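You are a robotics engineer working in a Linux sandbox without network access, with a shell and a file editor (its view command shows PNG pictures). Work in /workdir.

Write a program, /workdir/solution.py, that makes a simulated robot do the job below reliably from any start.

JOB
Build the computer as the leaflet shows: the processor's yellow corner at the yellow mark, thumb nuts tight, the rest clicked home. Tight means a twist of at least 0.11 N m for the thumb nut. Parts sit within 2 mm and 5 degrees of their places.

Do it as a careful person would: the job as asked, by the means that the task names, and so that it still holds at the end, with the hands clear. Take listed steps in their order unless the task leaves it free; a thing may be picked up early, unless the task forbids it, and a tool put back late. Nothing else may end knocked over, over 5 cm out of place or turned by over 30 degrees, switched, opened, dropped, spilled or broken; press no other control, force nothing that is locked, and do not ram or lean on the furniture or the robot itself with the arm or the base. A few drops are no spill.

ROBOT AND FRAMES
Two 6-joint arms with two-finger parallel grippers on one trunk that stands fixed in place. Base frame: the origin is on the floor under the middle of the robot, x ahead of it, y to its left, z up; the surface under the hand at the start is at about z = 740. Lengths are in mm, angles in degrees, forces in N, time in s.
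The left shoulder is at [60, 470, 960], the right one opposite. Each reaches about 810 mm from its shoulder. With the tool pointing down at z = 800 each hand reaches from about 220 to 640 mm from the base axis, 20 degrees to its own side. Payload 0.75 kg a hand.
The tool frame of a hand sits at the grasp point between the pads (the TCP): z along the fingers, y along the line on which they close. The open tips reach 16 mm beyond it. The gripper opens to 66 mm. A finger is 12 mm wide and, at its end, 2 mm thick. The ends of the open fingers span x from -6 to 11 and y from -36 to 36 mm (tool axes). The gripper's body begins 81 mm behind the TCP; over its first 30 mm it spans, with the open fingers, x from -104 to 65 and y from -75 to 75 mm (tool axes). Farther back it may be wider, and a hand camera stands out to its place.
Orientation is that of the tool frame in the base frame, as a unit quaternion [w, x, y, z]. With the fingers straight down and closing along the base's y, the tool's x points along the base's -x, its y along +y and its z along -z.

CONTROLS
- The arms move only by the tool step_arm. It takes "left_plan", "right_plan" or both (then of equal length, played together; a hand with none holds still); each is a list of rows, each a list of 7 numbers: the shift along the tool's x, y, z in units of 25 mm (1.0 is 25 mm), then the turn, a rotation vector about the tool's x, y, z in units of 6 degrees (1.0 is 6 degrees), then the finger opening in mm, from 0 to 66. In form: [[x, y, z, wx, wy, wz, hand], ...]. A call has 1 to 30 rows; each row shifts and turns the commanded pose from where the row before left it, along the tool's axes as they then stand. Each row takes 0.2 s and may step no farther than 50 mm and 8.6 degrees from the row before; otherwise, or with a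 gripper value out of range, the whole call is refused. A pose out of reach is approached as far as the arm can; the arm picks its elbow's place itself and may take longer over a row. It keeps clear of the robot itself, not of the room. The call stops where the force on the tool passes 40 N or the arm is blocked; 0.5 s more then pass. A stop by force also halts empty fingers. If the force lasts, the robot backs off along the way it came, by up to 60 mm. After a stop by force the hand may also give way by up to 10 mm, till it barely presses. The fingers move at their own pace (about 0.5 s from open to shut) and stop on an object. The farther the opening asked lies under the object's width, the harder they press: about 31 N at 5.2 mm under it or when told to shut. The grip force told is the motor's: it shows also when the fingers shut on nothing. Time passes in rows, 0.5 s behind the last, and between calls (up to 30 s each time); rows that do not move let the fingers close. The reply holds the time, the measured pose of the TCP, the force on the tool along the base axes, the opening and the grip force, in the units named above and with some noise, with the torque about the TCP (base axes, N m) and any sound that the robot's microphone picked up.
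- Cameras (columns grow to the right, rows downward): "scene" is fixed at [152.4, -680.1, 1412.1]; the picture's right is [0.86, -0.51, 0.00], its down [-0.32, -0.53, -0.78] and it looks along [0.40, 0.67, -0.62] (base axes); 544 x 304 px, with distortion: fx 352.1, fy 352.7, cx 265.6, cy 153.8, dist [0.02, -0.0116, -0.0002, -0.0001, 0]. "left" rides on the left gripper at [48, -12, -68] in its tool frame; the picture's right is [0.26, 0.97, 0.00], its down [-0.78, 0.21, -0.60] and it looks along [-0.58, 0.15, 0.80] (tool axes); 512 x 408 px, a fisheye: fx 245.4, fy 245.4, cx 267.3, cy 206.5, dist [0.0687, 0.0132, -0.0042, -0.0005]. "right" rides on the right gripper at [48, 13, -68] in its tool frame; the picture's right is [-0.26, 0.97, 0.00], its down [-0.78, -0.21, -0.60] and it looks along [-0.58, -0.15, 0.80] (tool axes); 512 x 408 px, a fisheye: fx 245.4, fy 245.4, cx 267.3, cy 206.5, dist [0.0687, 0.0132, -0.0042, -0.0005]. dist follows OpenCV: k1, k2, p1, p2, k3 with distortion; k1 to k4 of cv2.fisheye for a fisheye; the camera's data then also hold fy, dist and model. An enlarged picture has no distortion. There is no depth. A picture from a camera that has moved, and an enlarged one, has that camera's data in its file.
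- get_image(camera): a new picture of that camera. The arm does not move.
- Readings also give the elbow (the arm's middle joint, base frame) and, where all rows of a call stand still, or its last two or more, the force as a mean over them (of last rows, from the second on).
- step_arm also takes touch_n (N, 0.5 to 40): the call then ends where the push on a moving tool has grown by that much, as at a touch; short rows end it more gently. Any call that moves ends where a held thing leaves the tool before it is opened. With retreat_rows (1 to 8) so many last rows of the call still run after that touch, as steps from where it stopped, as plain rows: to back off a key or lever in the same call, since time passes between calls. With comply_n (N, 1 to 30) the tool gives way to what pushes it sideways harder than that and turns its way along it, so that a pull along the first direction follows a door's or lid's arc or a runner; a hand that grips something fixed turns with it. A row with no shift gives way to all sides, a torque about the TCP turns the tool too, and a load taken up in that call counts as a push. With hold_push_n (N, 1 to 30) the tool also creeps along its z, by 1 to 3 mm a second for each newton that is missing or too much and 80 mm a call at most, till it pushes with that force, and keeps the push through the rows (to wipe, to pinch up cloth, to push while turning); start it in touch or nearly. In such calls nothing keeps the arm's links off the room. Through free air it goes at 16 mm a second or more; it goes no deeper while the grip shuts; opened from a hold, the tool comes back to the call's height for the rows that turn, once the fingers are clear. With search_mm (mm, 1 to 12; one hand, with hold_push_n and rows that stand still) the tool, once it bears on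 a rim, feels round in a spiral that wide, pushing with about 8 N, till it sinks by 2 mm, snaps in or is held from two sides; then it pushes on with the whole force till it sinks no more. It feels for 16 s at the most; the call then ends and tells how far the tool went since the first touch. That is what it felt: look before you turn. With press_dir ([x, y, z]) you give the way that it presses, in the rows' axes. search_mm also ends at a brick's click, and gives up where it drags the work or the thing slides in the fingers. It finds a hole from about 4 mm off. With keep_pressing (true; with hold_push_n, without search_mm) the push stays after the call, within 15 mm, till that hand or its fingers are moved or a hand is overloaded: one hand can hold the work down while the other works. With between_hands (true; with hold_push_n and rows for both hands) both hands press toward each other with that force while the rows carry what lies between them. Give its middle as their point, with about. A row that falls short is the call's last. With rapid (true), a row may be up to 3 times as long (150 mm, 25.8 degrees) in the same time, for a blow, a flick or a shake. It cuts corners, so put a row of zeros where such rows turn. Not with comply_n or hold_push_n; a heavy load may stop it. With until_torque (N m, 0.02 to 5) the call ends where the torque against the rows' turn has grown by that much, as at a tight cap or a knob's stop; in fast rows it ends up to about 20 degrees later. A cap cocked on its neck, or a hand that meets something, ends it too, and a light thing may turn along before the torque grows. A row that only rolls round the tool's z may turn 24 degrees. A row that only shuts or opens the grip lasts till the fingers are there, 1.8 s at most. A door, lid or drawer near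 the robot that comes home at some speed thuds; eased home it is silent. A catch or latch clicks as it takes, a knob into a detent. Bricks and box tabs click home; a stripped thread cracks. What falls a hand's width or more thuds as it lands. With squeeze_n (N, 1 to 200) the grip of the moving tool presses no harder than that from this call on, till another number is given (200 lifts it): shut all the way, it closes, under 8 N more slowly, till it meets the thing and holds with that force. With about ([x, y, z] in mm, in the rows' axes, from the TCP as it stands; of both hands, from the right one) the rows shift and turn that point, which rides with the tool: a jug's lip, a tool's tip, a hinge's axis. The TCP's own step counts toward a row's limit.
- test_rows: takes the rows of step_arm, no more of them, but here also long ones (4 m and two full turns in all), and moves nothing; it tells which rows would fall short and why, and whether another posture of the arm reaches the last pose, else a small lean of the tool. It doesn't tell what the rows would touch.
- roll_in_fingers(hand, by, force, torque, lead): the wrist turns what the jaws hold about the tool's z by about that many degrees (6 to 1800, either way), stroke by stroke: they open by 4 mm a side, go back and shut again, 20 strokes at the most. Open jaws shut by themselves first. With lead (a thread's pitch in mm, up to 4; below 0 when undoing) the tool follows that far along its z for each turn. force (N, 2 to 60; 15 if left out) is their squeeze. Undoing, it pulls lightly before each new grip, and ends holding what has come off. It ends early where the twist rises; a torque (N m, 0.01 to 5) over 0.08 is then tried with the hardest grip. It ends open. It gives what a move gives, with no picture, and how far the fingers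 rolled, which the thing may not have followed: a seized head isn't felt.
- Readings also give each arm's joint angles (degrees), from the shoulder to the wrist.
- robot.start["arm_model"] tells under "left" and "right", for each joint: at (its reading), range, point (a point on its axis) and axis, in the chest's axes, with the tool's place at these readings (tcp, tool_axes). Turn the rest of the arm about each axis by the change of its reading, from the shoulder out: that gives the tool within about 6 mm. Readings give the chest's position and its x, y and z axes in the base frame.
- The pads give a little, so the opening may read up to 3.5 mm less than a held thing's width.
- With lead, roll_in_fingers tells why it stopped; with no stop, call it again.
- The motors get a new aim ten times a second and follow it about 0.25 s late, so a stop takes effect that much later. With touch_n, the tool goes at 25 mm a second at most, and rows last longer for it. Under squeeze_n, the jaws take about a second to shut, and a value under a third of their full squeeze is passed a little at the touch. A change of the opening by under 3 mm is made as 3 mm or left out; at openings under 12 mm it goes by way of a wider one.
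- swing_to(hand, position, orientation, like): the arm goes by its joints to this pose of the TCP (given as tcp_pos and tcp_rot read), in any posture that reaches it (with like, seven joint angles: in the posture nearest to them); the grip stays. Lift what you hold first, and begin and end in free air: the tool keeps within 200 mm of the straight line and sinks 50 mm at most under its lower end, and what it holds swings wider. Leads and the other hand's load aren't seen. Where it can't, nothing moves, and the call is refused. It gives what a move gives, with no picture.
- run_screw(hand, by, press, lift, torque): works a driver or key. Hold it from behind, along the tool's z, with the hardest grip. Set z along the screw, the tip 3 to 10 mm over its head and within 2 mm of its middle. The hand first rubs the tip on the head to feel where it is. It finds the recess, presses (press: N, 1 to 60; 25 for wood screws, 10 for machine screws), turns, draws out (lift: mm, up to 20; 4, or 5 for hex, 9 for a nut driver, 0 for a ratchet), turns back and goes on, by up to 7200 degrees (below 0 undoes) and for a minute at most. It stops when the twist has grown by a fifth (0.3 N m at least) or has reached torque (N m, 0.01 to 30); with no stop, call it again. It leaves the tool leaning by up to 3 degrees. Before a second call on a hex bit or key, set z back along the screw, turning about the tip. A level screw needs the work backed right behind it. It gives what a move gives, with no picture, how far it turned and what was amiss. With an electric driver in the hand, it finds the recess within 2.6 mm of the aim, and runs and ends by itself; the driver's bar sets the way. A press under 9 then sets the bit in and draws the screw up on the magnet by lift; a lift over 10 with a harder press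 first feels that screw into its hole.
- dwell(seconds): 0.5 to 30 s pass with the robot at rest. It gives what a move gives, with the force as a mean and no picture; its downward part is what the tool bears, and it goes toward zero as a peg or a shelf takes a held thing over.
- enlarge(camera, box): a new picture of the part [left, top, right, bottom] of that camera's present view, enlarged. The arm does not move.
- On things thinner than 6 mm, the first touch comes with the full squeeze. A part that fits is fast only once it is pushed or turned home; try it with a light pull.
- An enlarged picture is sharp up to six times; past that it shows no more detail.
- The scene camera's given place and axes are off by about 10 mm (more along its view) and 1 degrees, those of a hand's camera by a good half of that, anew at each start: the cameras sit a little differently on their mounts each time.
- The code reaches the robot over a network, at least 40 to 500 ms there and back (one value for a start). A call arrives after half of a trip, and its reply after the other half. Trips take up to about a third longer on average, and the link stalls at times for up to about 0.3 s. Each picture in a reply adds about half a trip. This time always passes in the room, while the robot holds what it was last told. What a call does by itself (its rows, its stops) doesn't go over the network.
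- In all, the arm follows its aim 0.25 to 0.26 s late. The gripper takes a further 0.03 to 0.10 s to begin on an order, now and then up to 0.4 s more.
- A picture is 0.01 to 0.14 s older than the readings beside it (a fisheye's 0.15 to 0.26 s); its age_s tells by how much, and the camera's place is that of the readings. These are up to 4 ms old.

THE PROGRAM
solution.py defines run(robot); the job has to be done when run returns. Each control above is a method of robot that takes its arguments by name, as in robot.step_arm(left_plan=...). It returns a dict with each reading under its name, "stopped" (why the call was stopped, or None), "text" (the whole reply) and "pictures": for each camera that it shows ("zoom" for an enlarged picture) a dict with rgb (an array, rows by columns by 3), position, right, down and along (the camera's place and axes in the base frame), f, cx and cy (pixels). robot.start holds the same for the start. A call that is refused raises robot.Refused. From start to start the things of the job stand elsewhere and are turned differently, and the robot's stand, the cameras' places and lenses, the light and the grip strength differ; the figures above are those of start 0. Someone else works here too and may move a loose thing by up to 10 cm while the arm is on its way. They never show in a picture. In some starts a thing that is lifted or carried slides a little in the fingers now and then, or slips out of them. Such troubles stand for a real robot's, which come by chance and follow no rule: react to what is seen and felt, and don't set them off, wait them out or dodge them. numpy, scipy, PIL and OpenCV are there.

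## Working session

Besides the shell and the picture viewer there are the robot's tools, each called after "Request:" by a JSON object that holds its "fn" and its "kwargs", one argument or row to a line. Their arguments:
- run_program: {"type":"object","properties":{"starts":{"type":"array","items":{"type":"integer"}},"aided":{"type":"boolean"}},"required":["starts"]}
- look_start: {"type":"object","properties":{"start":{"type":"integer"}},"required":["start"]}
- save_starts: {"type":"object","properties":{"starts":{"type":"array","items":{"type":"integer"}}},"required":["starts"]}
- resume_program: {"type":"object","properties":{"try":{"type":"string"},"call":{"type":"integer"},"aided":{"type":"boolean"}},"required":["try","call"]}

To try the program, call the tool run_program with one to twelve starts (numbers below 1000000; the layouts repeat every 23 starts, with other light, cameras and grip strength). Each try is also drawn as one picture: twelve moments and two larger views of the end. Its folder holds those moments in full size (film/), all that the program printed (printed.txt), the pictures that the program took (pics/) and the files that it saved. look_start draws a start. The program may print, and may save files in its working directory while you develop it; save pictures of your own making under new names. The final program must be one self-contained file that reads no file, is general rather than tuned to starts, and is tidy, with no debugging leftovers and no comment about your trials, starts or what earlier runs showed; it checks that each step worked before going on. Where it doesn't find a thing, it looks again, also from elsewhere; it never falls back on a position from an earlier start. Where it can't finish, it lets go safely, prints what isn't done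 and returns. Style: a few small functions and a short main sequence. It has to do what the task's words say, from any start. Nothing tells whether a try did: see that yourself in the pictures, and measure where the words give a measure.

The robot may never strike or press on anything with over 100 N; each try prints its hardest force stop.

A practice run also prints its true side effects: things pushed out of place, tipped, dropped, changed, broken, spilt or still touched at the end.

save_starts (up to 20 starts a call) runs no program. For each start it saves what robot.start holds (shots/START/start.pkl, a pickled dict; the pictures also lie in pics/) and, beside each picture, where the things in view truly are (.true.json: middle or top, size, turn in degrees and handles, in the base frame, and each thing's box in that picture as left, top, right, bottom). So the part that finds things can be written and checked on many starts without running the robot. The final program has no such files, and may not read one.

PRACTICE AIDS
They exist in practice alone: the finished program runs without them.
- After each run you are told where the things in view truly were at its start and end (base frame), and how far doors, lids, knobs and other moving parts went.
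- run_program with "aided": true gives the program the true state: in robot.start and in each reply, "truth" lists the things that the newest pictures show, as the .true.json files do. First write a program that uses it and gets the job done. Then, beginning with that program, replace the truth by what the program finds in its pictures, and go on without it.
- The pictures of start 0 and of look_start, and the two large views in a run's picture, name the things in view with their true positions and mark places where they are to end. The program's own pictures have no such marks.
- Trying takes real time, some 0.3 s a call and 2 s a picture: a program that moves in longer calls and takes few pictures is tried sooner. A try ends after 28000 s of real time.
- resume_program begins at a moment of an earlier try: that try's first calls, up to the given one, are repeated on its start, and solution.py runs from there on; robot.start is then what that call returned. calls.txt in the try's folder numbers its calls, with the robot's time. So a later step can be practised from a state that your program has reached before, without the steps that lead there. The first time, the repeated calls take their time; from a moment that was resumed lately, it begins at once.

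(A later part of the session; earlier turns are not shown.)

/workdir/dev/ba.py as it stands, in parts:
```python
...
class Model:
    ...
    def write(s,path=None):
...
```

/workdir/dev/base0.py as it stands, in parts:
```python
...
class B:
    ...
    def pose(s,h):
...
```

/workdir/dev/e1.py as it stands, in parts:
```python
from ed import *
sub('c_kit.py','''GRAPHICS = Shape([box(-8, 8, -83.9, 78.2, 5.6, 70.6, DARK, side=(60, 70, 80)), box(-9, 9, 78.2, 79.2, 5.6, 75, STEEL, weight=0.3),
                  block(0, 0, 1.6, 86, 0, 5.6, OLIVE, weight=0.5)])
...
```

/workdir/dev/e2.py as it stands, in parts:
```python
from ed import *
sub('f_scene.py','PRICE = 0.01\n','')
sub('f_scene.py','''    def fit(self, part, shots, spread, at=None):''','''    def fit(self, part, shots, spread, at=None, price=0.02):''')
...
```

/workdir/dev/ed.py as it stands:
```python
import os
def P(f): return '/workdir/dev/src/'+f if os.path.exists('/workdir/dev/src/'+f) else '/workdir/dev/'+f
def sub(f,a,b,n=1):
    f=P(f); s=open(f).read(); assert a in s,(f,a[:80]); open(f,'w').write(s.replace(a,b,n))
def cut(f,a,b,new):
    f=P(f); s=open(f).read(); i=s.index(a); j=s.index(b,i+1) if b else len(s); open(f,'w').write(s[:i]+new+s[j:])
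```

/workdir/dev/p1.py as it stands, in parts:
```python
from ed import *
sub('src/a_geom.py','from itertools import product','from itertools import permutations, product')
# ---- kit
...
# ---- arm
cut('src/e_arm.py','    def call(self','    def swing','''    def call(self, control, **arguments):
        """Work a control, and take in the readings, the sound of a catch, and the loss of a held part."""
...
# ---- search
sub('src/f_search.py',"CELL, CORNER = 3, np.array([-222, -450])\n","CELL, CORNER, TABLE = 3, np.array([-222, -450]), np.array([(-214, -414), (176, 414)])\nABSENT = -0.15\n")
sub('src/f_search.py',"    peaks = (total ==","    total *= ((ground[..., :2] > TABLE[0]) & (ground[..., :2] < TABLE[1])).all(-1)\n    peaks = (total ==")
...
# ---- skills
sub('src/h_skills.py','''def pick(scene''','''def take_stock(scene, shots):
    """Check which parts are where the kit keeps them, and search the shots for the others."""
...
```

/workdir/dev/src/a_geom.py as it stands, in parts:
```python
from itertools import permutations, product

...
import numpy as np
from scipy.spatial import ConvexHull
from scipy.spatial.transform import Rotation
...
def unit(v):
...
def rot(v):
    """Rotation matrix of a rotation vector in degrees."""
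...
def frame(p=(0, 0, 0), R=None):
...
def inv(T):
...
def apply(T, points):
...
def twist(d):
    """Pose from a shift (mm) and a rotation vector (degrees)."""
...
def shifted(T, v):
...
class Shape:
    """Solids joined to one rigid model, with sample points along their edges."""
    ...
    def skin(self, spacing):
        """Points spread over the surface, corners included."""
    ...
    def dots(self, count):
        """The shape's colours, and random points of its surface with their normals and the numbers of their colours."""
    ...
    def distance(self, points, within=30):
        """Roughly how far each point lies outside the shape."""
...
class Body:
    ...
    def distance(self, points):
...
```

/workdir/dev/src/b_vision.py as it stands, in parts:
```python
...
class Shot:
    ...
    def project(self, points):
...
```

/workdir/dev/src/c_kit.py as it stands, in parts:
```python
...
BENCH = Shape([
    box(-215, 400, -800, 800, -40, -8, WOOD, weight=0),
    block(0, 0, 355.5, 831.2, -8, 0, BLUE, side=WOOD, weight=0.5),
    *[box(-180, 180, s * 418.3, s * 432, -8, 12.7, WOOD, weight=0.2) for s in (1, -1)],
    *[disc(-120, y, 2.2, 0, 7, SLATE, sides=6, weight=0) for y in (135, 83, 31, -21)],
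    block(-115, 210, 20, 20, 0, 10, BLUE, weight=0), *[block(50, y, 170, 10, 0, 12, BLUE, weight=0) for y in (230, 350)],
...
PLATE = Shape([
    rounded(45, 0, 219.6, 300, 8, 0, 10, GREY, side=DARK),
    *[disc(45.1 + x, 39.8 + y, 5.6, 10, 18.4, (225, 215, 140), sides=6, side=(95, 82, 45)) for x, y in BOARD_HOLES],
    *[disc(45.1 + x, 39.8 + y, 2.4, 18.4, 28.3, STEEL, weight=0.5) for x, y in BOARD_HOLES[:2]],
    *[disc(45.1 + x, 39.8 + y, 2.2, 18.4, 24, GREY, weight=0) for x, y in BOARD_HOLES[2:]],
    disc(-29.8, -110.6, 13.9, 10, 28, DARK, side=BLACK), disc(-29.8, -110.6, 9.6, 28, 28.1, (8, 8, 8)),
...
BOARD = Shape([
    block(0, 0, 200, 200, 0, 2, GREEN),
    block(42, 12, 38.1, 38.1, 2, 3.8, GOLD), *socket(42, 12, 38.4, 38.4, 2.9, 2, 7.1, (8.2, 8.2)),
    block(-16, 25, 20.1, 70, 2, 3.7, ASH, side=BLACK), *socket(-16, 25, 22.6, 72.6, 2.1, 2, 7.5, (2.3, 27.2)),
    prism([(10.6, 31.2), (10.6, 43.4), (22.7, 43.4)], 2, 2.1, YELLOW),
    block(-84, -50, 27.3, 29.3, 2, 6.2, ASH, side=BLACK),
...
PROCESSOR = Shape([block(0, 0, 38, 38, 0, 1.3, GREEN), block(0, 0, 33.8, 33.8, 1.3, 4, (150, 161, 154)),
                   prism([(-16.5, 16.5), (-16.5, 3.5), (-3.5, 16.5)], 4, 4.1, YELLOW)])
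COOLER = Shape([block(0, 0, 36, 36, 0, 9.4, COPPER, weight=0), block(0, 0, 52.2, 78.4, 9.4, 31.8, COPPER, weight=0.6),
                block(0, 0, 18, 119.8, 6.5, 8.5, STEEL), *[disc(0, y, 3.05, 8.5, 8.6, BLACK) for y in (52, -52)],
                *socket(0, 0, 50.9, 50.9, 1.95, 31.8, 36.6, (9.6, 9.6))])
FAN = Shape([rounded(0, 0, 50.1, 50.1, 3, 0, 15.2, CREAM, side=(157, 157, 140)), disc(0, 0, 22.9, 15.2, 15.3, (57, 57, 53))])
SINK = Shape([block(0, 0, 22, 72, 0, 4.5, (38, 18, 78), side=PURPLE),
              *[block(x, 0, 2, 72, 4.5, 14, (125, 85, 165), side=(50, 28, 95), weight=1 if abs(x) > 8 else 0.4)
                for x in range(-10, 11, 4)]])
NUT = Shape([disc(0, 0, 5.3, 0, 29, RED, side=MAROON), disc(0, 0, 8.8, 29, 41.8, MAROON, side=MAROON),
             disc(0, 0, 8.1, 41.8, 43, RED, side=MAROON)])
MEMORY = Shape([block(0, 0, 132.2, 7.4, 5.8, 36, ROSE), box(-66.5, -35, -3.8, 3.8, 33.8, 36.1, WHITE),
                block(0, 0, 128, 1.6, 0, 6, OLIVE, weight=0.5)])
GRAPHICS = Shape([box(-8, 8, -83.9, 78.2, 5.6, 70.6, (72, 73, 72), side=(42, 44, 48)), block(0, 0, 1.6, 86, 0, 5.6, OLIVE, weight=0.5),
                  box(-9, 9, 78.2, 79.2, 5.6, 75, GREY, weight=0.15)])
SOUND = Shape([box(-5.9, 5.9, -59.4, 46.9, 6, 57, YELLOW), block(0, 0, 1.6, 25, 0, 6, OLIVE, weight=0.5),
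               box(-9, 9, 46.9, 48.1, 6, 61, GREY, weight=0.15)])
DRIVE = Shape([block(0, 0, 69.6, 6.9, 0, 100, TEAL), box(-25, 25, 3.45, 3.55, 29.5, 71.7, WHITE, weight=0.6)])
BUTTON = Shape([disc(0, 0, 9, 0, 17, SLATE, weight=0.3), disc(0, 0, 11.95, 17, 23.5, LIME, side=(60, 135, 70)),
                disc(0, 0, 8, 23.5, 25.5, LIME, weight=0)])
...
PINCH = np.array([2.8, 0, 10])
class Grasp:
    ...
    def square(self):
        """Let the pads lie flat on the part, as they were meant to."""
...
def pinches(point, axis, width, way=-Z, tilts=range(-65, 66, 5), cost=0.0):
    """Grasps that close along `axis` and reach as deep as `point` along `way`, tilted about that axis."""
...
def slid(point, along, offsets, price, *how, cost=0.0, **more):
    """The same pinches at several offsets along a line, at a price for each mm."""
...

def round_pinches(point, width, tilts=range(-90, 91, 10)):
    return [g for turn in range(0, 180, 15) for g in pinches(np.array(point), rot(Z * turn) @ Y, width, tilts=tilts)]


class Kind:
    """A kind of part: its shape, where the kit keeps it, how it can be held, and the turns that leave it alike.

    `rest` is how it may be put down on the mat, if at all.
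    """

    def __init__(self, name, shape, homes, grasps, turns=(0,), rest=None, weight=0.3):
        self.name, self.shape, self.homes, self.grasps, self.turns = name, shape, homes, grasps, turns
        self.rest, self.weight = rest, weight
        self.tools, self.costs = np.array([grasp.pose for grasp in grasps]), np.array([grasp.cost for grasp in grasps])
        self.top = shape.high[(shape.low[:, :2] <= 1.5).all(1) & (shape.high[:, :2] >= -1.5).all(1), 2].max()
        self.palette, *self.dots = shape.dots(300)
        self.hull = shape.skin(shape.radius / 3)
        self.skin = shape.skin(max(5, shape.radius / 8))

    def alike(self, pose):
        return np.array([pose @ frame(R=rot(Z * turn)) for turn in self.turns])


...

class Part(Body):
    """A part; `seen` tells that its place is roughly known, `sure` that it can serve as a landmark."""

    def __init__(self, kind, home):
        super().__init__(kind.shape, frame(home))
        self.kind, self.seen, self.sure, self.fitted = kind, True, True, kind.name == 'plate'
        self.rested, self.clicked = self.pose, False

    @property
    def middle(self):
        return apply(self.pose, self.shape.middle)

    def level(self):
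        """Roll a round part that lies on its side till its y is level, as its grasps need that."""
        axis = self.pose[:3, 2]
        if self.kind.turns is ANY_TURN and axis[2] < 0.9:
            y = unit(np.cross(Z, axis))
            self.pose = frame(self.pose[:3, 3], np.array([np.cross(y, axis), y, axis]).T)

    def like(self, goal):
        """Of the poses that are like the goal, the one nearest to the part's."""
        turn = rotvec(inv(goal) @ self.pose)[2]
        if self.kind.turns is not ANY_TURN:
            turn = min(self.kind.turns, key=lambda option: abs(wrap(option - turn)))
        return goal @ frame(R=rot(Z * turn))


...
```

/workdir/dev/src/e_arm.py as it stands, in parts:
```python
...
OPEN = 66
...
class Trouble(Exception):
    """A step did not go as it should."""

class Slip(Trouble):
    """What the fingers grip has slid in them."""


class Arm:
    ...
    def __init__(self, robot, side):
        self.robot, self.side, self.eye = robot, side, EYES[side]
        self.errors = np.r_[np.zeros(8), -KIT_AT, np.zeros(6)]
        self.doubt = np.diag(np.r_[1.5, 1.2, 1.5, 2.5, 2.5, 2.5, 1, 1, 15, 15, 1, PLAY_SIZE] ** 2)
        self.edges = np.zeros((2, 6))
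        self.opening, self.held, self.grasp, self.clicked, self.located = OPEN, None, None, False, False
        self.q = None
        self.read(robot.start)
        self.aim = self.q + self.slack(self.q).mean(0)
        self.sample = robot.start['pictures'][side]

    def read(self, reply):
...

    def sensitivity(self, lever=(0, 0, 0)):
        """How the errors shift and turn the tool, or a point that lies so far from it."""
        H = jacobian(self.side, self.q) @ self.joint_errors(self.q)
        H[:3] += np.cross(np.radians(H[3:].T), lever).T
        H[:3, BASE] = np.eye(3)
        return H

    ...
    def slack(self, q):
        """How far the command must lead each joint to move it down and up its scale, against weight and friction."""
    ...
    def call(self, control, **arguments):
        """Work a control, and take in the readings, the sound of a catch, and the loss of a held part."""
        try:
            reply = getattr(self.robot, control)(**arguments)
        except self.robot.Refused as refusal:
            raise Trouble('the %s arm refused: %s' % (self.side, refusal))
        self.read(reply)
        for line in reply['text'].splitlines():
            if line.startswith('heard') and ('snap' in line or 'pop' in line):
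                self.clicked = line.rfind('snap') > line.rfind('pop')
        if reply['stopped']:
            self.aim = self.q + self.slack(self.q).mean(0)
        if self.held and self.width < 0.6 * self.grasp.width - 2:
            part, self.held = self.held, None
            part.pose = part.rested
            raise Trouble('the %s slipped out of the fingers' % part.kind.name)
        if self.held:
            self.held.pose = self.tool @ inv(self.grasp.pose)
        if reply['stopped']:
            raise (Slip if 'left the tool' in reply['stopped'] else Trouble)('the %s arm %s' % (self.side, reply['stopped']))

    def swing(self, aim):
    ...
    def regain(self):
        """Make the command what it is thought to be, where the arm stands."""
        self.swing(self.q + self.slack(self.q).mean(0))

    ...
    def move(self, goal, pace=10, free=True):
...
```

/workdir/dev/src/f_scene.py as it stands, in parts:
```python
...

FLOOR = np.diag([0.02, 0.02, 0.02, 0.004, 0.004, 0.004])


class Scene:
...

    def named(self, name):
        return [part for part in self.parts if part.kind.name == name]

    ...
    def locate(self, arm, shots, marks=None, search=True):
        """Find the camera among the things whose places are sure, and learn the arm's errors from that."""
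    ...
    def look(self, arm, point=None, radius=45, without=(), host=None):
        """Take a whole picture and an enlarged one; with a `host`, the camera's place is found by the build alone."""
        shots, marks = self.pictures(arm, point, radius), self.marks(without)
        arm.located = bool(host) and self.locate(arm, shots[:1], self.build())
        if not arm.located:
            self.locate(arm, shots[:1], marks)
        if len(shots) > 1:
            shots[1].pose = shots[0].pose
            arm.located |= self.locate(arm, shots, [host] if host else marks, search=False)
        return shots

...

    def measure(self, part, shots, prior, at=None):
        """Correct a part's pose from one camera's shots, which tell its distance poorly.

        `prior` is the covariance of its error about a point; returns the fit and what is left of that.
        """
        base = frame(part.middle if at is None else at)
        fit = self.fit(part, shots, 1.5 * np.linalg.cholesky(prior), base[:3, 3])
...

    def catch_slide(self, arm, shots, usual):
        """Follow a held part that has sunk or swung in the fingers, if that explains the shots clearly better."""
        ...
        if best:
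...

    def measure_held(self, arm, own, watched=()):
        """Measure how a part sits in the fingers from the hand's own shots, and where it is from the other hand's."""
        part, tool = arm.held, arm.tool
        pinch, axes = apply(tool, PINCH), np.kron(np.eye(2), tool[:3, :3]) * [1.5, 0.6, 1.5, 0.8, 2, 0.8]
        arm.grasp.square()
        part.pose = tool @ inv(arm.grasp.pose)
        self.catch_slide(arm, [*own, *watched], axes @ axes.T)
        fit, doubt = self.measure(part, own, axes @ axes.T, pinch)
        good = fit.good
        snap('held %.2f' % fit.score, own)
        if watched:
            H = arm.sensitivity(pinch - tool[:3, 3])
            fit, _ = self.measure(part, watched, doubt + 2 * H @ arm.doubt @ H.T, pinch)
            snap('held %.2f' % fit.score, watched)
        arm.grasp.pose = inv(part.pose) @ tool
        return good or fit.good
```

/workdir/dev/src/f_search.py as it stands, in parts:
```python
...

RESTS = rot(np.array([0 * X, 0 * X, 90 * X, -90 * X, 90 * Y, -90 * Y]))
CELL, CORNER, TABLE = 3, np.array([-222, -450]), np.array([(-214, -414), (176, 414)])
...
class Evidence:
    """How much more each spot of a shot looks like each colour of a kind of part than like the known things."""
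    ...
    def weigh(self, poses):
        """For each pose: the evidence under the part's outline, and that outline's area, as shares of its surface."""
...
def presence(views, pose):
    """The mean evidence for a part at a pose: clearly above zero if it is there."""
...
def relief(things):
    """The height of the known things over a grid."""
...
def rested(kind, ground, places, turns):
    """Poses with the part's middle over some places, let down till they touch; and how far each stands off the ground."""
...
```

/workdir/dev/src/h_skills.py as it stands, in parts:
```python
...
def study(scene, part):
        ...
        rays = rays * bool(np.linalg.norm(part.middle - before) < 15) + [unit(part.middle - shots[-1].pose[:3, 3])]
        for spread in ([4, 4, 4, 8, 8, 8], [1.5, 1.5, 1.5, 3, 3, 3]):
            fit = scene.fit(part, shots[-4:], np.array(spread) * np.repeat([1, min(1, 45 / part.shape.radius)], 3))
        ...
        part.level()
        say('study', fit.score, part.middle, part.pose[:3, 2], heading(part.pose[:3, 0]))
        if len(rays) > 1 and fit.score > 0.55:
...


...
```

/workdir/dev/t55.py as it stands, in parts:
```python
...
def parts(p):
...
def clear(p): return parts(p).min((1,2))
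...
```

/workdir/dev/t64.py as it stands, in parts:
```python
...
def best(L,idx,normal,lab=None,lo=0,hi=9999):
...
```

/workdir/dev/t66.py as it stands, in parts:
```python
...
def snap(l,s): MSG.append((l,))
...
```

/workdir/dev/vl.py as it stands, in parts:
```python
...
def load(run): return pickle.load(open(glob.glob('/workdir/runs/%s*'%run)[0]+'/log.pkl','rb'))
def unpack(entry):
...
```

View /workdir/v/a.png

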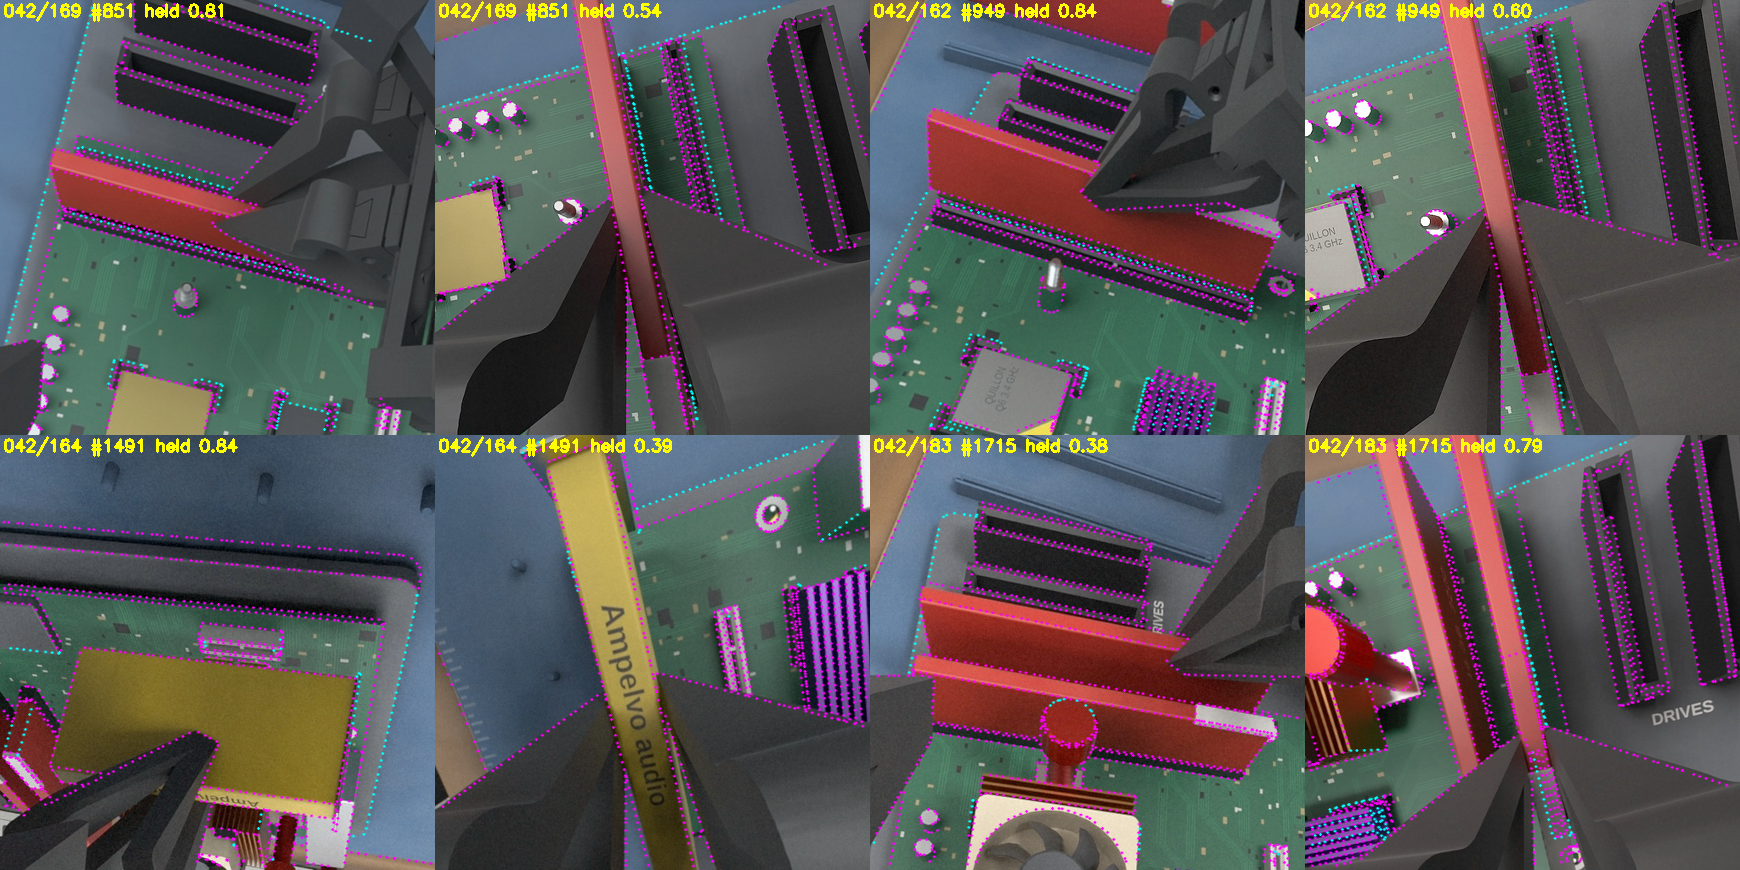

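```bash
cd /workdir/dev; cat > e3.py <<'E'
from ed import *
cut('f_scene.py','    def measure(self','    def catch_slide','''    def measure(self, part, shots, prior, at=None, loose=0):
        """Correct a part's pose from one camera's shots, which tell its distance poorly.

        `prior` is the covariance of its error about a point, `loose` the camera's; returns the fit and what is left of the first.
        """
        base = frame(part.middle if at is None else at)
        fit = self.fit(part, shots, 1.5 * np.linalg.cholesky(prior + loose), base[:3, 3])
        if not fit.good:
            return fit, prior
        sight = np.r_[unit(part.middle - shots[0].pose[:3, 3]), 0, 0, 0]
        gain = prior @ np.linalg.inv(prior + loose + 4 * fit.doubt + 3 * FLOOR + 6 * np.outer(sight, sight))
        part.pose = base @ twist(gain @ fit.change) @ inv(base) @ part.pose
        return fit, prior - gain @ prior

''')
cut('f_scene.py','    def measure_held',None,'''    def measure_held(self, arm, own, watched=()):
        """Measure how a part sits in the fingers, from the hand's own shots and maybe those of the other hand."""
        part, tool = arm.held, arm.tool
        pinch, axes = apply(tool, PINCH), np.kron(np.eye(2), tool[:3, :3]) * [1.5, 0.6, 1.5, 0.8, 2, 0.8]
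        arm.grasp.square()
        part.pose, doubt, good = tool @ inv(arm.grasp.pose), axes @ axes.T, False
        self.catch_slide(arm, [*own, *watched], doubt)
        loose = ADRIFT * (bool(watched) and not arm.located)
        if watched:
            fit, doubt = self.measure(part, watched, doubt + loose, pinch)
            good = fit.good
            snap('held %.2f' % fit.score, watched)
        fit, _ = self.measure(part, own, doubt, pinch, loose)
        snap('held %.2f' % fit.score, own)
        arm.grasp.pose = inv(part.pose) @ tool
        return good or fit.good
''')
sub('f_scene.py','''0.004, 0.004])
''','''0.004, 0.004])
ADRIFT = np.diag([2, 2, 1, 0.3, 0.3, 0.6]) ** 2
''')
sub('f_scene.py','''            arm.located |= self.locate(arm, shots, [host] if host else marks, search=False)''','''            arm.located |= self.locate(arm, shots, [host] if host else marks, search=False) and bool(host)''')
E
python e3.py; (python t66.py 10,11,12,13,15,16 165 168 171 183 > /tmp/o1 & python t66.py 10,11,12,13,15,16 162 164 166 169 175 178 >/tmp/o2; wait; cat /tmp/o1 /tmp/o2) 2>&1 | cut -c1-200
```

```text
165 1233 memory 3 old [-1. -0. -0. -3.  0. -0.] new [-2.  0.  0.  0.  1. -0.] tight 0.64 None ['0.79', '0.60']
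165 1315 sound  2 old [ 0. -4.  6. -9. -0.  1.] new [-0. -1.  1.  0.  0. -0.] tight 0.57 None ['0.65', '0.69']
165 1324 sound  3 old [  0.  -4.   8. -11.   0.   1.] new [-0. -1.  1. -0.  1.  0.] tight 0.63 None ['0.69', '0.71']
165 1334 sound  4 old [ -1.  -5.  12. -21.  -0.  -0.] new [-0. -0.  1. -0.  1.  0.] tight 0.60 None ['0.70', '0.73']
168 1517 sound  1 old [-2. -1.  6. -2.  2.  1.] new [ 1. -5. 19.  3.  2. -0.] tight 0.16 0.75 ['0.76']
168 1526 sound  2 old [ 1.  1. 18.  1.  3.  1.] new [ 0. -3. 18.  1.  3.  0.] tight 0.60 None ['0.59', '0.62']
168 1533 sound  3 old [ 0.  1. 18.  0.  3.  1.] new [ 0. -2. 18.  0.  3.  1.] tight 0.57 None ['0.58', '0.63']
168 1620 graphi 2 old [ 1.  1.  5.  2. -3. -1.] new [ 0.  3.  7.  4. -0.  0.] tight 0.42 0.52 ['0.65', '0.49']
168 1958 drive 1 old [ 2. -0.  9. -0.  2. -1.] new [ 1. -0. 11. -1. -0. -1.] tight 0.43 0.66 ['0.68']
171 1216 sound  2 old [ 0. -4.  1. -1.  0.  0.] new [0. 0. 2. 0. 0. 0.] tight 0.59 None ['0.71', '0.62']
171 1223 sound  3 old [ 0. -4.  1. -3.  0.  0.] new [ 0.  1.  2. -0.  1.  0.] tight 0.55 None ['0.74', '0.62']
171 1231 sound  4 old [ 0. -5.  2. -1.  0.  0.] new [0. 1. 2. 0. 1. 0.] tight 0.56 None ['0.61', '0.60']
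171 1492 graphi 1 old [-1. -0.  5.  0.  1.  0.] new [ 1.  1. 15.  1.  1.  0.] tight 0.43 0.68 ['0.75']
171 1501 graphi 2 old [ 1. -2. 12.  1.  3.  0.] new [ 0.  0. 15.  1.  3.  0.] tight 0.61 None ['0.73', '0.57']
183 1691 memory 1 old [  2.   1.  -8.  -0. -10.  -1.] new [ 0.  0.  0.  0.  0. -0.] tight 0.31 None ['0.31']
183 1715 memory 4 old [-36.  -2.  17.   0.   5.   0.] new [ 0. -0.  1. -0.  1. -0.] tight 0.58 None ['0.88', '0.47']
183 1954 sound  1 old [ 0. -0.  1. -5.  0.  1.] new [ 0.  0.  1. -1. -0. -0.] tight 0.77 None ['0.77']
162 1096 sound  3 old [-1. -1. -0. -0.  1.  0.] new [-0.  1. -0.  0.  2.  0.] tight 0.66 None ['0.74', '0.63']
166 1045 memory 2 old [ 2. -1.  2. -3.  3. -0.] new [ 1. -0.  1. -0.  0. -0.] tight 0.70 None ['0.69', '0.73']
166 1854 drive 3 old [ 1. -0.  7. -2.  0.  0.] new [ 1. -0. -0.  0.  1. -1.] tight 0.71 None ['0.92', '0.68']
166 1865 drive 4 old [ 0.  0.  2. -0.  0. -0.] new [ 1. -0. -0.  0.  1. -0.] tight 0.75 None ['0.95', '0.72']
169 824 memory 1 old [ -8.  -0.  -4.   1. -19.  -1.] new [ 1. -0.  0. -0. -0. -0.] tight 0.34 None ['0.34']
175 1109 memory 1 old [ 0.  0.  1.  0.  1. -0.] new [-2. -2. 11.  1.  5.  1.] tight 0.63 0.75 ['0.78']
175 1118 memory 2 old [ 1.  0.  1.  1.  1. -0.] new [ 1.  0.  2.  0.  1. -0.] tight 0.47 0.65 ['0.86', '0.52']
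178 1276 memory 2 old [ 1.  0.  1.  0. -0.  0.] new [ 1. -0.  0.  1. -0. -0.] tight 0.48 0.66 ['0.81', '0.47']
```

```bash
cd /workdir/dev; cat > e4.py <<'E'
from ed import *
# ---- kit
cut('c_kit.py','class Kind:','class Part(','''def box_pinches(middle, size, shares=(0,)):
    """Pinches across the narrow sides of a box from all round, at some shares of its length."""
    axes = np.eye(3)
    return [g for (a, b, c), sign in product(permutations(range(3)), (1, -1)) if size[a] < 55
            for g in slid(middle + sign * axes[b] * (min(12, size[b] - 1) - size[b] / 2), axes[c], np.multiply(shares, size[c]),
                          0.01, axes[a], size[a], way=sign * axes[b], tilts=range(-45, 46, 15), cost=0.8)]


class Grips:
    """A choice of grasps, with the price of each for either hand."""

    def __init__(self, grasps, hands=(0, 0)):
        self.grasps, self.tools = grasps, np.array([grasp.pose for grasp in grasps])
        self.costs = np.add.outer(hands, [grasp.cost for grasp in grasps])


class Kind:
    """A kind of part: its shape, where the kit keeps it, how it can be held, and the turns that leave it alike.

    `rest` is how it may be put down on the mat, if at all; the `odd` grasps serve when it has fallen over.
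    """

    def __init__(self, name, shape, homes, grasps, turns=(0,), rest=None, odd=(), weight=0.3):
        self.name, self.shape, self.homes, self.turns, self.rest, self.weight = name, shape, homes, turns, rest, weight
        self.usual, self.every = Grips(grasps), Grips([*grasps, *odd])
        self.top = shape.high[(shape.low[:, :2] <= 1.5).all(1) & (shape.high[:, :2] >= -1.5).all(1), 2].max()
        self.palette, *self.dots = shape.dots(300)
        self.hull = shape.skin(shape.radius / 3)
        self.skin = shape.skin(max(5, shape.radius / 8))

    def alike(self, pose):
        return np.array([pose @ frame(R=rot(Z * turn)) for turn in self.turns])


ANY_TURN, UPRIGHT, LYING = range(0, 360, 15), frame(), frame((-20, 0, 5.3), rot(84 * Y))
KINDS = {kind.name: kind for kind in (
    Kind('plate', PLATE, [(0, 0, 0)], round_pinches((-29.8, -110.6, 15), 27.8, range(-40, 41, 20))
         + [g for y in (-93, -127) for g in slid((95.5, y, 19), X, range(-30, 31, 15), 0, Y, 15.6, tilts=range(-50, 51, 10))]),
    Kind('motherboard', BOARD, [(50, 290, 12)], slid((12, 88.1, 8), X, (0, -10), 0.02, Y, 23.8), weight=2.5),
    Kind('processor', PROCESSOR, [(-115, 210, 10)],
         [g for a, b in ((X, Y), (Y, X)) for g in slid((0, 0, 0.5), a, (0, -4, 4), 0.1, b, 38)],
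         rest=UPRIGHT, odd=box_pinches((0, 0, 2), (38, 38, 4))),
    Kind('cooler', COOLER, [(-115, 330, 0)], slid((0, 0, 18), Y, (0, -10, 10, -20, 20), 0.05, X, 52.2),
         (0, 180), UPRIGHT, box_pinches((0, 0, 20.6), (52.2, 78.4, 22.4), (0, -0.4, 0.4))),
    Kind('thumb nut', NUT, [(-120, y, 0) for y in (135, 83, 31, -21)], round_pinches((0, 0, 30.5), 17.5),
         ANY_TURN, LYING, round_pinches((0, 0, 14), 10.6, range(40, 321, 20), 0.8)),
    Kind('fan', FAN, [(-120, -90, 0)], [g for a, b in ((X, Y), (Y, X)) for g in slid((0, 0, 5.5), a, (0, -7, 7), 0.05, b, 50)],
         (0, 90, 180, 270), UPRIGHT, box_pinches((0, 0, 7.6), (50, 50, 15.2), (0, -0.25, 0.25))),
    Kind('heat sink', SINK, [(-135, -185, 0)], slid((0, 0, 6), Y, (0, -12, 12, -24, 24), 0.03, X, 22),
         (0, 180), UPRIGHT, box_pinches((0, 0, 7), (22, 72, 14), (0, -0.35, 0.35))),
    Kind('memory stick', MEMORY, [(90, -195, 2), (90, -240, 2)],
         [g for z in (19, 24) for g in slid((0, 0, z), X, range(-45, 46, 15), 0.04, Y, 7.1, cost=z / 30 - 0.6)],
         odd=box_pinches((0, 0, 18), (132, 7.4, 36), (0, -0.2, 0.2, -0.4, 0.4))),
    Kind('sound card', SOUND, [(-85, -315, 2)], slid((0, -5, 36), Y, range(-30, 31, 15), 0.03, X, 11.8),
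         odd=box_pinches((0, -3, 31.5), (11.8, 100, 51), (-0.3, 0.3, -0.42))),
    Kind('graphics card', GRAPHICS, [(-20, -315, 2)], slid((0, 0, 48), Y, range(-45, 46, 15), 0.03, X, 16),
         odd=box_pinches((0, -3, 38), (16, 162, 65), (0, -0.3, 0.3))),
    Kind('power button', BUTTON, [(-140, -290, 0)], round_pinches((0, 0, 18), 24),
         ANY_TURN, UPRIGHT, round_pinches((0, 0, 8), 18, range(100, 261, 20), 0.8)),
    Kind('drive', DRIVE, [(110, -300, 0), (110, -360, 0)], slid((0, 0, 78), X, (0, -15, 15), 0.03, Y, 6.9),
         odd=box_pinches((0, 0, 50), (69.6, 6.9, 100), (0, -0.3, 0.3))))}


''')
sub('c_kit.py','''def round_pinches(point, width, tilts=range(-90, 91, 10)):
    return [g for turn in range(0, 180, 15) for g in pinches(np.array(point), rot(Z * turn) @ Y, width, tilts=tilts)]''','''def round_pinches(point, width, tilts=range(-90, 91, 10), cost=0.0):
    return [g for turn in range(0, 180, 15) for g in pinches(np.array(point), rot(Z * turn) @ Y, width, -Z, tilts, cost)]''')
sub('c_kit.py','''    @property
    def middle(self):
        return apply(self.pose, self.shape.middle)
''','''    @property
    def middle(self):
        return apply(self.pose, self.shape.middle)

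    @property
    def rolls(self):
        """Whether it is a nut on its side, which rolls out of a finger's way."""
        return self.kind.rest is LYING and self.pose[2, 2] < 0.5
''')
# ---- arm
sub('e_arm.py','''        self.opening, self.held, self.grasp, self.clicked, self.located = OPEN, None, None, False, False
''','''        self.opening, self.held, self.grasp, self.clicked, self.located = OPEN, None, None, False, False
        self.way_out, self.mishaps = Z, []
''')
sub('e_arm.py','''    def sensitivity(''','''    def dread(self, T):
        """A price on one or many poses that are like those at which this hand has met with trouble."""
        return sum(1.2 * np.exp(-((T[..., :3, 3] - at[:3, 3]) ** 2).sum(-1) / 60 ** 2
                                - (3 - (T[..., :3, :3] * at[:3, :3]).sum((-1, -2))) / 0.12) for at in self.mishaps)

    def sensitivity(''')
sub('e_arm.py','''        if reply['stopped']:
            self.aim = self.q''','''        if reply['stopped'] or 'out of reach' in reply['text']:
            self.aim = self.q''')
sub('e_arm.py','''        """Make the command what it is thought to be, where the arm stands."""
        self.swing(self.q + self.slack(self.q).mean(0))''','''        """Make the command what it is thought to be, where the arm stands; close to the robot that may be refused."""
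        with suppress(Refusal):
            self.swing(self.q + self.slack(self.q).mean(0))''')
sub('e_arm.py',"raise Trouble('the %s arm refused","raise Refusal('the %s arm refused")
sub('e_arm.py','''class Slip(''','''class Refusal(Trouble):
    """The robot would not make a move."""


class Slip(''')
sub('a_geom.py','from itertools','from contextlib import suppress\nfrom itertools')
sub('a_geom.py','import ConvexHull','import ConvexHull, cKDTree')
sub('f_scene.py','''    def named(self''','''    def holder(self, part):
        return next((arm for arm in self.arms if arm.held is part), None)

    def named(self''')
# ---- search
sub('f_search.py','90 * Y, -90 * Y]))','90 * Y, -90 * Y, 180 * X]))\nTUMBLES, GROUND = Rotation.create_group(\'O\').as_matrix(), Shape(BENCH.solids[:2])')
open('/workdir/dev/src/f_search.py','a').write('''

def trace(scene, part, shots):
    """Lay a roughly placed part's edges onto the shots, and keep it above the ground."""
    for spread in ([4, 4, 4, 8, 8, 8], [1.5, 1.5, 1.5, 3, 3, 3]):
        fit = scene.fit(part, shots, np.array(spread) * np.repeat([1, min(1, 45 / part.shape.radius)], 3), price=0.004)
        part.pose = fit.move @ part.pose if fit.good else part.pose
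        part.pose = shifted(part.pose, max(0, -GROUND.distance(apply(part.pose, part.kind.hull)).min()) * Z)
    part.level()
    return fit


def reconsider(scene, part, shots):
    """Try a part in its place the other ways up and round, and keep the way that explains the shots best."""
    kind, things = part.kind, [thing for thing in scene.things() if thing is not part]
    views = [Evidence(shot, kind, things) for shot in shots]
    poses, _ = rested(kind, relief(things), np.tile(part.middle[:2], (len(TUMBLES), 1)), part.pose[:3, :3] @ TUMBLES)
    options = [part.pose]
    for pose in poses[np.argsort(-sum(view.weigh(poses) for view in views)[0])]:
        if len(options) < 6 and all(np.abs(kind.alike(pose) - known)[:, :3, :3].max((1, 2)).min() > 0.5 for known in options):
            options.append(pose)
    scores = []
    for k, part.pose in enumerate(options):
        scores.append(trace(scene, part, shots).score + presence(views, part.pose) + 0.04 * (k == 0) + 0.03 * part.pose[2, 2])
        options[k] = part.pose
    say('reconsider', np.array(scores), np.array([pose[2, 2] for pose in options]))
    part.pose = options[np.argmax(scores)]
''')
cut('h_skills.py','''        for spread in ([4, 4, 4, 8, 8, 8]''','''        say('study',''','''        if len(rays) == 2:
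            reconsider(scene, part, shots[-4:])
        fit = trace(scene, part, shots[-4:])
''')
E
python e4.py; cat > t67.py <<'E'
# replay of studies
import sys,collections,re
ARG=sys.argv[:]; __name__='x'
exec(open('/workdir/dev/vl.py').read())
MSG=[]
def say(*a): MSG.append(a)
for run in ARG[2:]:
    L=load('042_start'+run); st=[(k,e) for k,e in enumerate(L) if e[1]=='study']; cnt=collections.Counter()
    for (k,a),(k2,b) in zip(st,st[1:]):
        if k2!=k+1 or L[k-1][1]=='study' or len(a[2])<2 or len(b[2])<2: continue
        sc,s1=unpack(a); sc,s2=unpack(b)
        i=min(range(1,17),key=lambda i:np.linalg.norm(s2[1].project(sc.parts[i].middle)-s2[1].size/2)); p=sc.parts[i]
        cnt[i]+=1
        if cnt[i]>(2 if i in(8,9) else 1) or (ARG[1]!='all' and str(i) not in ARG[1].split(',')): continue
        MSG.clear(); t=time.time(); P=p.pose; reconsider(sc,p,s1+s2); f=trace(sc,p,s1+s2)
        print(run,b[0],p.kind.name[:6],'was',apply(P,p.shape.middle).round(),P[:3,2].round(1),'->',p.middle.round(),p.pose[:3,2].round(1),'%.2f'%f.score,MSG[0][1],MSG[0][2].round(1),'%.0fs'%(time.time()-t))
E
(python t67.py all 165 166 171 169 > /tmp/o1 & python t67.py all 181 175 183 178 >/tmp/o2; wait; cat /tmp/o1 /tmp/o2) 2>&1 | cut -c1-200 | sed 's/  */ /g'
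```

```text
165 485 cooler was [-148. 359. 18.] [ 0. -0. 1.] -> [-148. 359. 19.] [ 0. -0. 1.] 0.59 [ 0.75 0.27 0.13 0.11 0.05 -0.02] [ 1. -1. -0. 0. -0. 0.] 8s
165 573 thumb was [-113. 68. 2.] [1. 0. 0.1] -> [-114. 64. 9.] [1. 0. 0.1] 0.78 [ 1.1 0.34 -0.28 -0.35 -0.5 -0.62] [ 0.1 -0.1 -1. 1. 0. 0. ] 6s
165 884 heat s was [-189. 95. -3.] [-0.3 0.1 0.9] -> [-190. 93. 9.] [-0.9 0.1 -0.5] 0.60 [ 0.84 0.88 0.84 0.89 -0.11 -0.09] [ 0.9 -1. 0.7 -0.5 0. -0.9] 8s
165 906 heat s was [-194. 97. 6.] [-0.4 0. 0.9] -> [-194. 96. 4.] [-0.4 0. 0.9] 0.76 [1.19 0.65 0.72 0.56 0.13 0.07] [ 0.9 -0.9 -0.6 0.4 -0.4 0.4] 9s
165 1378 sound was [ -62. -333. 14.] [0.9 0.1 0.5] -> [ -59. -331. 22.] [0.9 0.1 0.4] 0.63 [0.97 0.8 0.91 0.84 0.61 0.62] [ 0.4 -0.6 0.6 -0.4 0.9 -0.7] 6s
165 1574 power was [-141. -290. 12.] [ 0. -0. 1.] -> [-140. -290. 15.] [ 0. -0. 1.] 0.50 [0.96 0.32 0.23 0.06 0.07 0.07] [ 1. -0. -0. 0. 0. -1.] 6s
165 1854 drive was [ 110. -360. 50.] [0. 0. 1.] -> [ 110. -360. 50.] [-0. -0. 1.] 0.86 [1.22 1.04 1. 1.16 0.38 0.26] [ 1. -1. -1. 1. -0. -0.] 6s
166 666 thumb was [-183. 164. 3.] [-1. 0. -0.3] -> [-183. 164. 4.] [-1. 0. -0.2] 0.65 [ 0.96 0.35 -0.02 -0.15 -0.26 -0.4 ] [-0.2 0.3 -1. 1. 0. 0. ] 6s
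166 797 heat s was [-161. -368. 4.] [-0.7 -0.7 -0.2] -> [-160. -365. 5.] [0.7 0.7 0.3] 0.75 [ 1.05 0.73 1.06 1.07 -0.15 -0.25] [-0.3 -1. 1. 0.3 0.2 -0.1] 9s
166 817 heat s was [-165. -370. 3.] [-0.6 -0.6 -0.5] -> [-165. -370. 10.] [-0.4 -0.4 -0.8] 0.67 [ 1.01 0.88 0.71 0.73 -0.06 -0.18] [-0.5 -0.8 0.8 0.5 -0.5 0. ] 9s
166 1271 graphi was [ -20. -317. 40.] [-0. -0. 1.] -> [ -20. -317. 40.] [-0. -0. 1.] 0.75 [ 0.93 0.82 0.59 0.59 -0.15 -0.13] [ 1. 1. -1. -1. -0. -0.] 7s
166 1403 power was [ -56. -217. 12.] [ 0. -0. 1.] -> [ -56. -217. 13.] [-0. -0. 1.] 0.70 [1.14 0.25 0.18 0.23 0.11 0.15] [ 1. -0. -0. 0. 0. -1.] 6s
166 1571 drive was [ 109. -300. 53.] [-0. 0. 1.] -> [ 110. -300. 50.] [ 0. -0. 1.] 0.74 [1.11 0.6 0.88 1. 0.24 0.3 ] [ 1. -1. -1. 1. -0. 0.] 6s
166 1751 drive was [ 110. -361. 49.] [-0. 0. 1.] -> [ 110. -360. 50.] [ 0. -0. 1.] 0.76 [1.12 0.91 0.88 1.04 0.46 0.31] [ 1. -1. -1. 1. -0. -0.] 6s
171 690 thumb was [-186. -38. 5.] [-0.7 0.7 -0.2] -> [-186. -38. 5.] [-0.7 0.7 -0.2] 0.80 [ 1.09 0.51 -0.09 -0.13 -0.44 -0.42] [-0.2 0.2 -1. 1. 0. 0. ] 6s
171 837 heat s was [-148. -410. 3.] [ 0. -1. -0.3] -> [-151. -405. 11.] [ 0.1 0.6 -0.8] 0.55 [ 0.35 0.32 0.61 -0. 0.03 0.04] [-0.3 0.9 -0.9 -0.3 0.3 -0.3] 10s
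171 857 heat s was [-151. -402. 3.] [-0.1 -0.9 -0.5] -> [-150. -402. 11.] [ 0.1 0.4 -0.9] 0.63 [ 0.91 0.69 0.94 0.38 -0.16 -0.3 ] [-0.6 0.8 -0.9 0.6 -0.5 -0. ] 9s
171 1282 sound was [ -59. -330. 6.] [-1. -0. -0.] -> [ -57. -328. 23.] [-0.9 -0. -0.4] 0.56 [0.92 0.85 0.4 0.35 0.31 0.42] [-0.2 0.2 1. -1. -1. 1. ] 7s
171 1432 graphi was [ -15. -316. 42.] [-0. -0. 1.] -> [ -20. -317. 41.] [ 0.1 -0. 1. ] 0.65 [ 0.89 0.88 0.59 0.36 -0.15 -0.19] [ 1. 1. -1. -1. -0. -0.] 7s
171 1547 power was [ -73. -222. 12.] [ 0. -0. 1.] -> [ -72. -222. 13.] [-0. -0. 1.] 0.74 [1.2 0.18 0.19 0.2 0.17 0.13] [ 1. -0. -0. 0. 0. -1.] 7s
171 1722 drive was [ 110. -361. 50.] [-0. 0. 1.] -> [ 110. -360. 50.] [-0. 0. 1.] 0.88 [1.24 1.03 1.13 1.17 0.31 0.19] [ 1. -1. -1. 1. 0. -0.] 6s
169 116 thumb was [-146. 58. 8.] [-0. 1. 0.1] -> [-146. 58. 8.] [-0. 1. 0.1] 0.82 [ 1.17 0.33 0.16 0.04 -0.61 -0.61] [ 0.1 -0.1 -1. 1. 0. 0. ] 5s
169 249 thumb was [-186. 195. 4.] [-1. -0.2 -0.2] -> [-186. 195. 4.] [-1. -0.2 -0.2] 0.80 [ 1.12 0.5 -0.18 -0.32 -0.37 -0.38] [-0.2 0.1 -1. 1. 0. 0. ] 6s
169 388 heat s was [-188. -149. 2.] [-0.5 -0. 0.9] -> [-187. -150. 4.] [-0.5 -0. 0.9] 0.78 [ 1.26 0.96 1.01 0.92 0.02 -0.03] [ 0.9 -0.8 -0.5 0.4 -0.5 0.5] 10s
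169 428 heat s was [-187. -150. 4.] [-0.5 0. 0.9] -> [-189. -155. 7.] [ 0.4 -0. -0.9] 0.49 [ 0.41 0.63 0.47 0.4 -0.23 -0.29] [ 0.9 -0.9 -0.5 0.5 -0.5 0.5] 10s
169 1056 graphi was [ -20. -317. 40.] [-0. -0. 1.] -> [ -20. -317. 40.] [-0. -0. 1.] 0.81 [ 0.94 0.87 0.62 0.63 -0.14 -0.13] [ 1. 1. -1. -1. -0. 0.] 6s
169 1305 drive was [ 110. -360. 51.] [0. 0. 1.] -> [ 110. -360. 50.] [-0. -0. 1.] 0.88 [1.24 1.14 1.1 1.19 0.25 0.18] [ 1. -1. -1. 1. -0. -0.] 6s
181 106 mother was [ 52. 288. 25.] [-0. 0. 1.] -> [ 52. 288. 25.] [0. 0. 1.] 0.70 [0.93 0.46 0.21 0.47 0.21 0.2 ] [ 1. -1. 1. -1. 1. 1.] 11s
181 230 thumb was [-200. -102. -6.] [-0.5 -0.9 0. ] -> [-203. -100. 0.] [-0.5 -0.9 0.1] 0.74 [ 0.93 0.34 -0.13 -0.17 -0.27 -0.36] [ 0.1 -0.1 -1. 1. 0. 0. ] 6s
181 627 cooler was [-135. 382. 19.] [ 0. -0. 1.] -> [-135. 382. 20.] [ 0. -0.1 1. ] 0.50 [ 0.64 0.2 0.12 0.06 0.06 -0.02] [ 1. -1. -0. 0. -0. 0.] 7s
181 1053 thumb was [-190. 3. 2.] [-0.8 -0.5 -0.1] -> [-190. 4. 5.] [-0.8 -0.5 -0.2] 0.62 [ 0.92 0.26 0.39 0.32 -0.41 -0.44] [-0.2 -1. 0.1 1. 0. 0. ] 6s
181 1229 heat s was [-148. 5. 5.] [-0.1 0. 1. ] -> [-150. 5. 7.] [-0. 0. 1.] 0.79 [1.2 0.64 0.76 0.91 0.19 0.14] [ 1. -1. -0.1 0.2 -0.1 0.1] 9s
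181 1381 fan was [-128. -80. 8.] [-0. 0. 1.] -> [-128. -80. 8.] [-0. 0. -1.] 0.80 [0.78 1.26 0.41 0.39 0.15 0.19] [ 1. -1. -0. 0. 0. -0.] 6s
181 1507 fan was [69. 86. 69.] [-0. 0. 1.] -> [70. 88. 66.] [-0. 0. -1.] 0.93 [0.79 1.3 0.32 0.35 0.3 0.16] [ 1. -1. 0. 0. -0. -0.] 7s
181 1918 sound was [ -89. -317. 40.] [-0.4 0. 0.9] -> [-101. -319. 12.] [-1. 0.2 -0.1] 0.66 [0.62 1.06 1.04 0.44 0.99 0.67] [ 0.9 -0.1 0.1 -0.9 -0.2 0.9] 6s
175 563 cooler was [-139. 387. 18.] [0. 0. 1.] -> [-138. 388. 20.] [0. 0. 1.] 0.48 [ 0.67 0.28 0.18 0.14 -0.03 -0.05] [ 1. -1. 0. -0. 0. -0.] 7s
175 656 thumb was [-190. 174. 5.] [-1. -0.1 0. ] -> [-191. 180. 4.] [-1. 0. -0.2] 0.72 [ 0.97 0.17 -0.3 -0.29 -0.38 -0.44] [-0.2 -0. -1. 0. 1. 0. ] 6s
175 849 heat s was [-191. -223. -1.] [-0. -0. 1.] -> [-191. -223. 3.] [-0.4 0. 0.9] 0.77 [0.88 0.86 0.73 0.83 0.2 0.18] [ 1. -1. 0.3 -0.4 0. -0. ] 9s
175 897 heat s was [-149. 5. 5.] [-0.2 -0. 1. ] -> [-151. 5. 8.] [0. 0. 1.] 0.77 [1.11 0.82 0.74 0.81 0.23 0.21] [ 1. -1. -0.1 0.2 -0.2 0.2] 9s
175 1637 power was [-140. -290. 11.] [ 0. -0. 1.] -> [-139. -289. 15.] [ 0. -0. 1.] 0.42 [0.87 0.36 0.25 0.09 0.1 0.12] [ 1. -0. -0. 0. 0. -1.] 5s
183 364 thumb was [-190. -120. 3.] [-0.6 -0.8 -0.1] -> [-190. -119. 4.] [-0.6 -0.8 -0.1] 0.81 [ 1.1 0.39 0.08 -0.08 -0.46 -0.49] [-0.1 0.1 -1. 1. 0. 0. ] 6s
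183 1110 thumb was [-146. 72. 5.] [ 1. -0.3 0.1] -> [-146. 74. 8.] [ 1. -0.2 0.1] 0.67 [ 0.97 0.37 -0.31 -0.51 -0.48 -0.59] [ 0.1 -0.1 -1. 0. 1. 0. ] 6s
183 1411 heat s was [-201. -200. 0.] [ 0.1 -0. 1. ] -> [-201. -199. 1.] [ 0. -0. 1.] 0.86 [1.35 0.76 0.84 0.84 0.41 0.36] [ 1. -1. -0. 0.1 -0.1 0.1] 10s
183 1846 memory was [ 56. -262. 7.] [-0.1 -1. 0.2] -> [ 58. -262. 7.] [-0.1 -1. -0.1] 0.64 [0.83 0.71 0.44 0.5 0.39 0.37] [-0. 0.2 -0.2 -0.2 -1. -1. ] 7s
183 2090 power was [-111. -215. 11.] [-0. 0.1 1. ] -> [-111. -215. 13.] [ 0. -0. 1.] 0.67 [1.1 0.22 0.2 0.13 0.11 0.08] [ 1. 0. -0.1 0.1 -0. -1. ] 6s
183 2387 drive was [ 110. -360. 50.] [-0. 0. 1.] -> [ 110. -359. 52.] [-0. -0. 1.] 0.70 [0.87 0.77 0.94 0.78 0.24 0.28] [ 1. -1. 1. -1. 0. -0.] 6s
178 113 mother was [ 49. 289. 27.] [-0. 0. 1.] -> [ 50. 288. 27.] [-0. 0. 1.] 0.81 [1.01 0.54 0.22 0.21 0.57 0.21] [ 1. -1. 1. 1. -1. 1.] 10s
178 378 thumb was [-208. 100. -3.] [0.9 0.3 0.1] -> [-206. 101. 0.] [0.9 0.4 0.2] 0.62 [ 0.95 0.41 0.19 0.18 -0.38 -0.4 ] [ 0.2 -0.1 -1. 1. 0. 0. ] 6s
178 709 cooler was [-149. 121. 18.] [-0. -0.1 1. ] -> [-149. 121. 19.] [-0. 0. 1.] 0.57 [0.8 0.21 0.17 0.17 0.09 0.06] [ 1. -1. 0. -0. 0.1 -0.1] 6s
178 802 thumb was [-197. 1. -3.] [-0.9 0.3 -0.3] -> [-199. 3. 2.] [-0.9 0.4 -0.1] 0.66 [ 0.96 0.4 0.05 0.06 -0.42 -0.44] [-0.1 0.3 -1. 1. 0. 0. ] 6s
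178 944 thumb was [-189. 143. -4.] [-0.2 1. 0. ] -> [-191. 144. 3.] [-0.3 1. 0.1] 0.49 [ 0.78 0.37 0. 0. -0.37 -0.44] [ 0.1 -0. -1. 1. 0. 0. ] 6s
178 1184 fan was [-143. -377. 8.] [ 0. -0. 1.] -> [-143. -378. 8.] [ 0. -0. 1.] 0.81 [1.28 0.99 0.3 0.35 0.34 0.27] [ 1. -1. -0. -0. 0. 0.] 7s
178 1483 graphi was [ -20. -316. 41.] [-0. -0. 1.] -> [ -20. -316. 40.] [-0. -0. 1.] 0.78 [ 0.93 0.9 0.64 0.62 -0.15 -0.13] [ 1. 1. -1. -1. -0. 0.] 7s
178 1661 power was [-140. -289. 12.] [0. 0.1 1. ] -> [-140. -289. 13.] [0.1 0. 1. ] 0.59 [0.96 0.24 0.27 0.19 0.13 0.16] [ 1. -0. -0.1 0.1 0. -1. ] 6s
178 1952 drive was [ 109. -300. 51.] [-0. -0. 1.] -> [ 110. -299. 50.] [ 0. -0. 1.] 0.78 [1.14 0.92 1.01 0.95 0.32 0.32] [ 1. -1. 1. -1. 0. -0.] 6s
```

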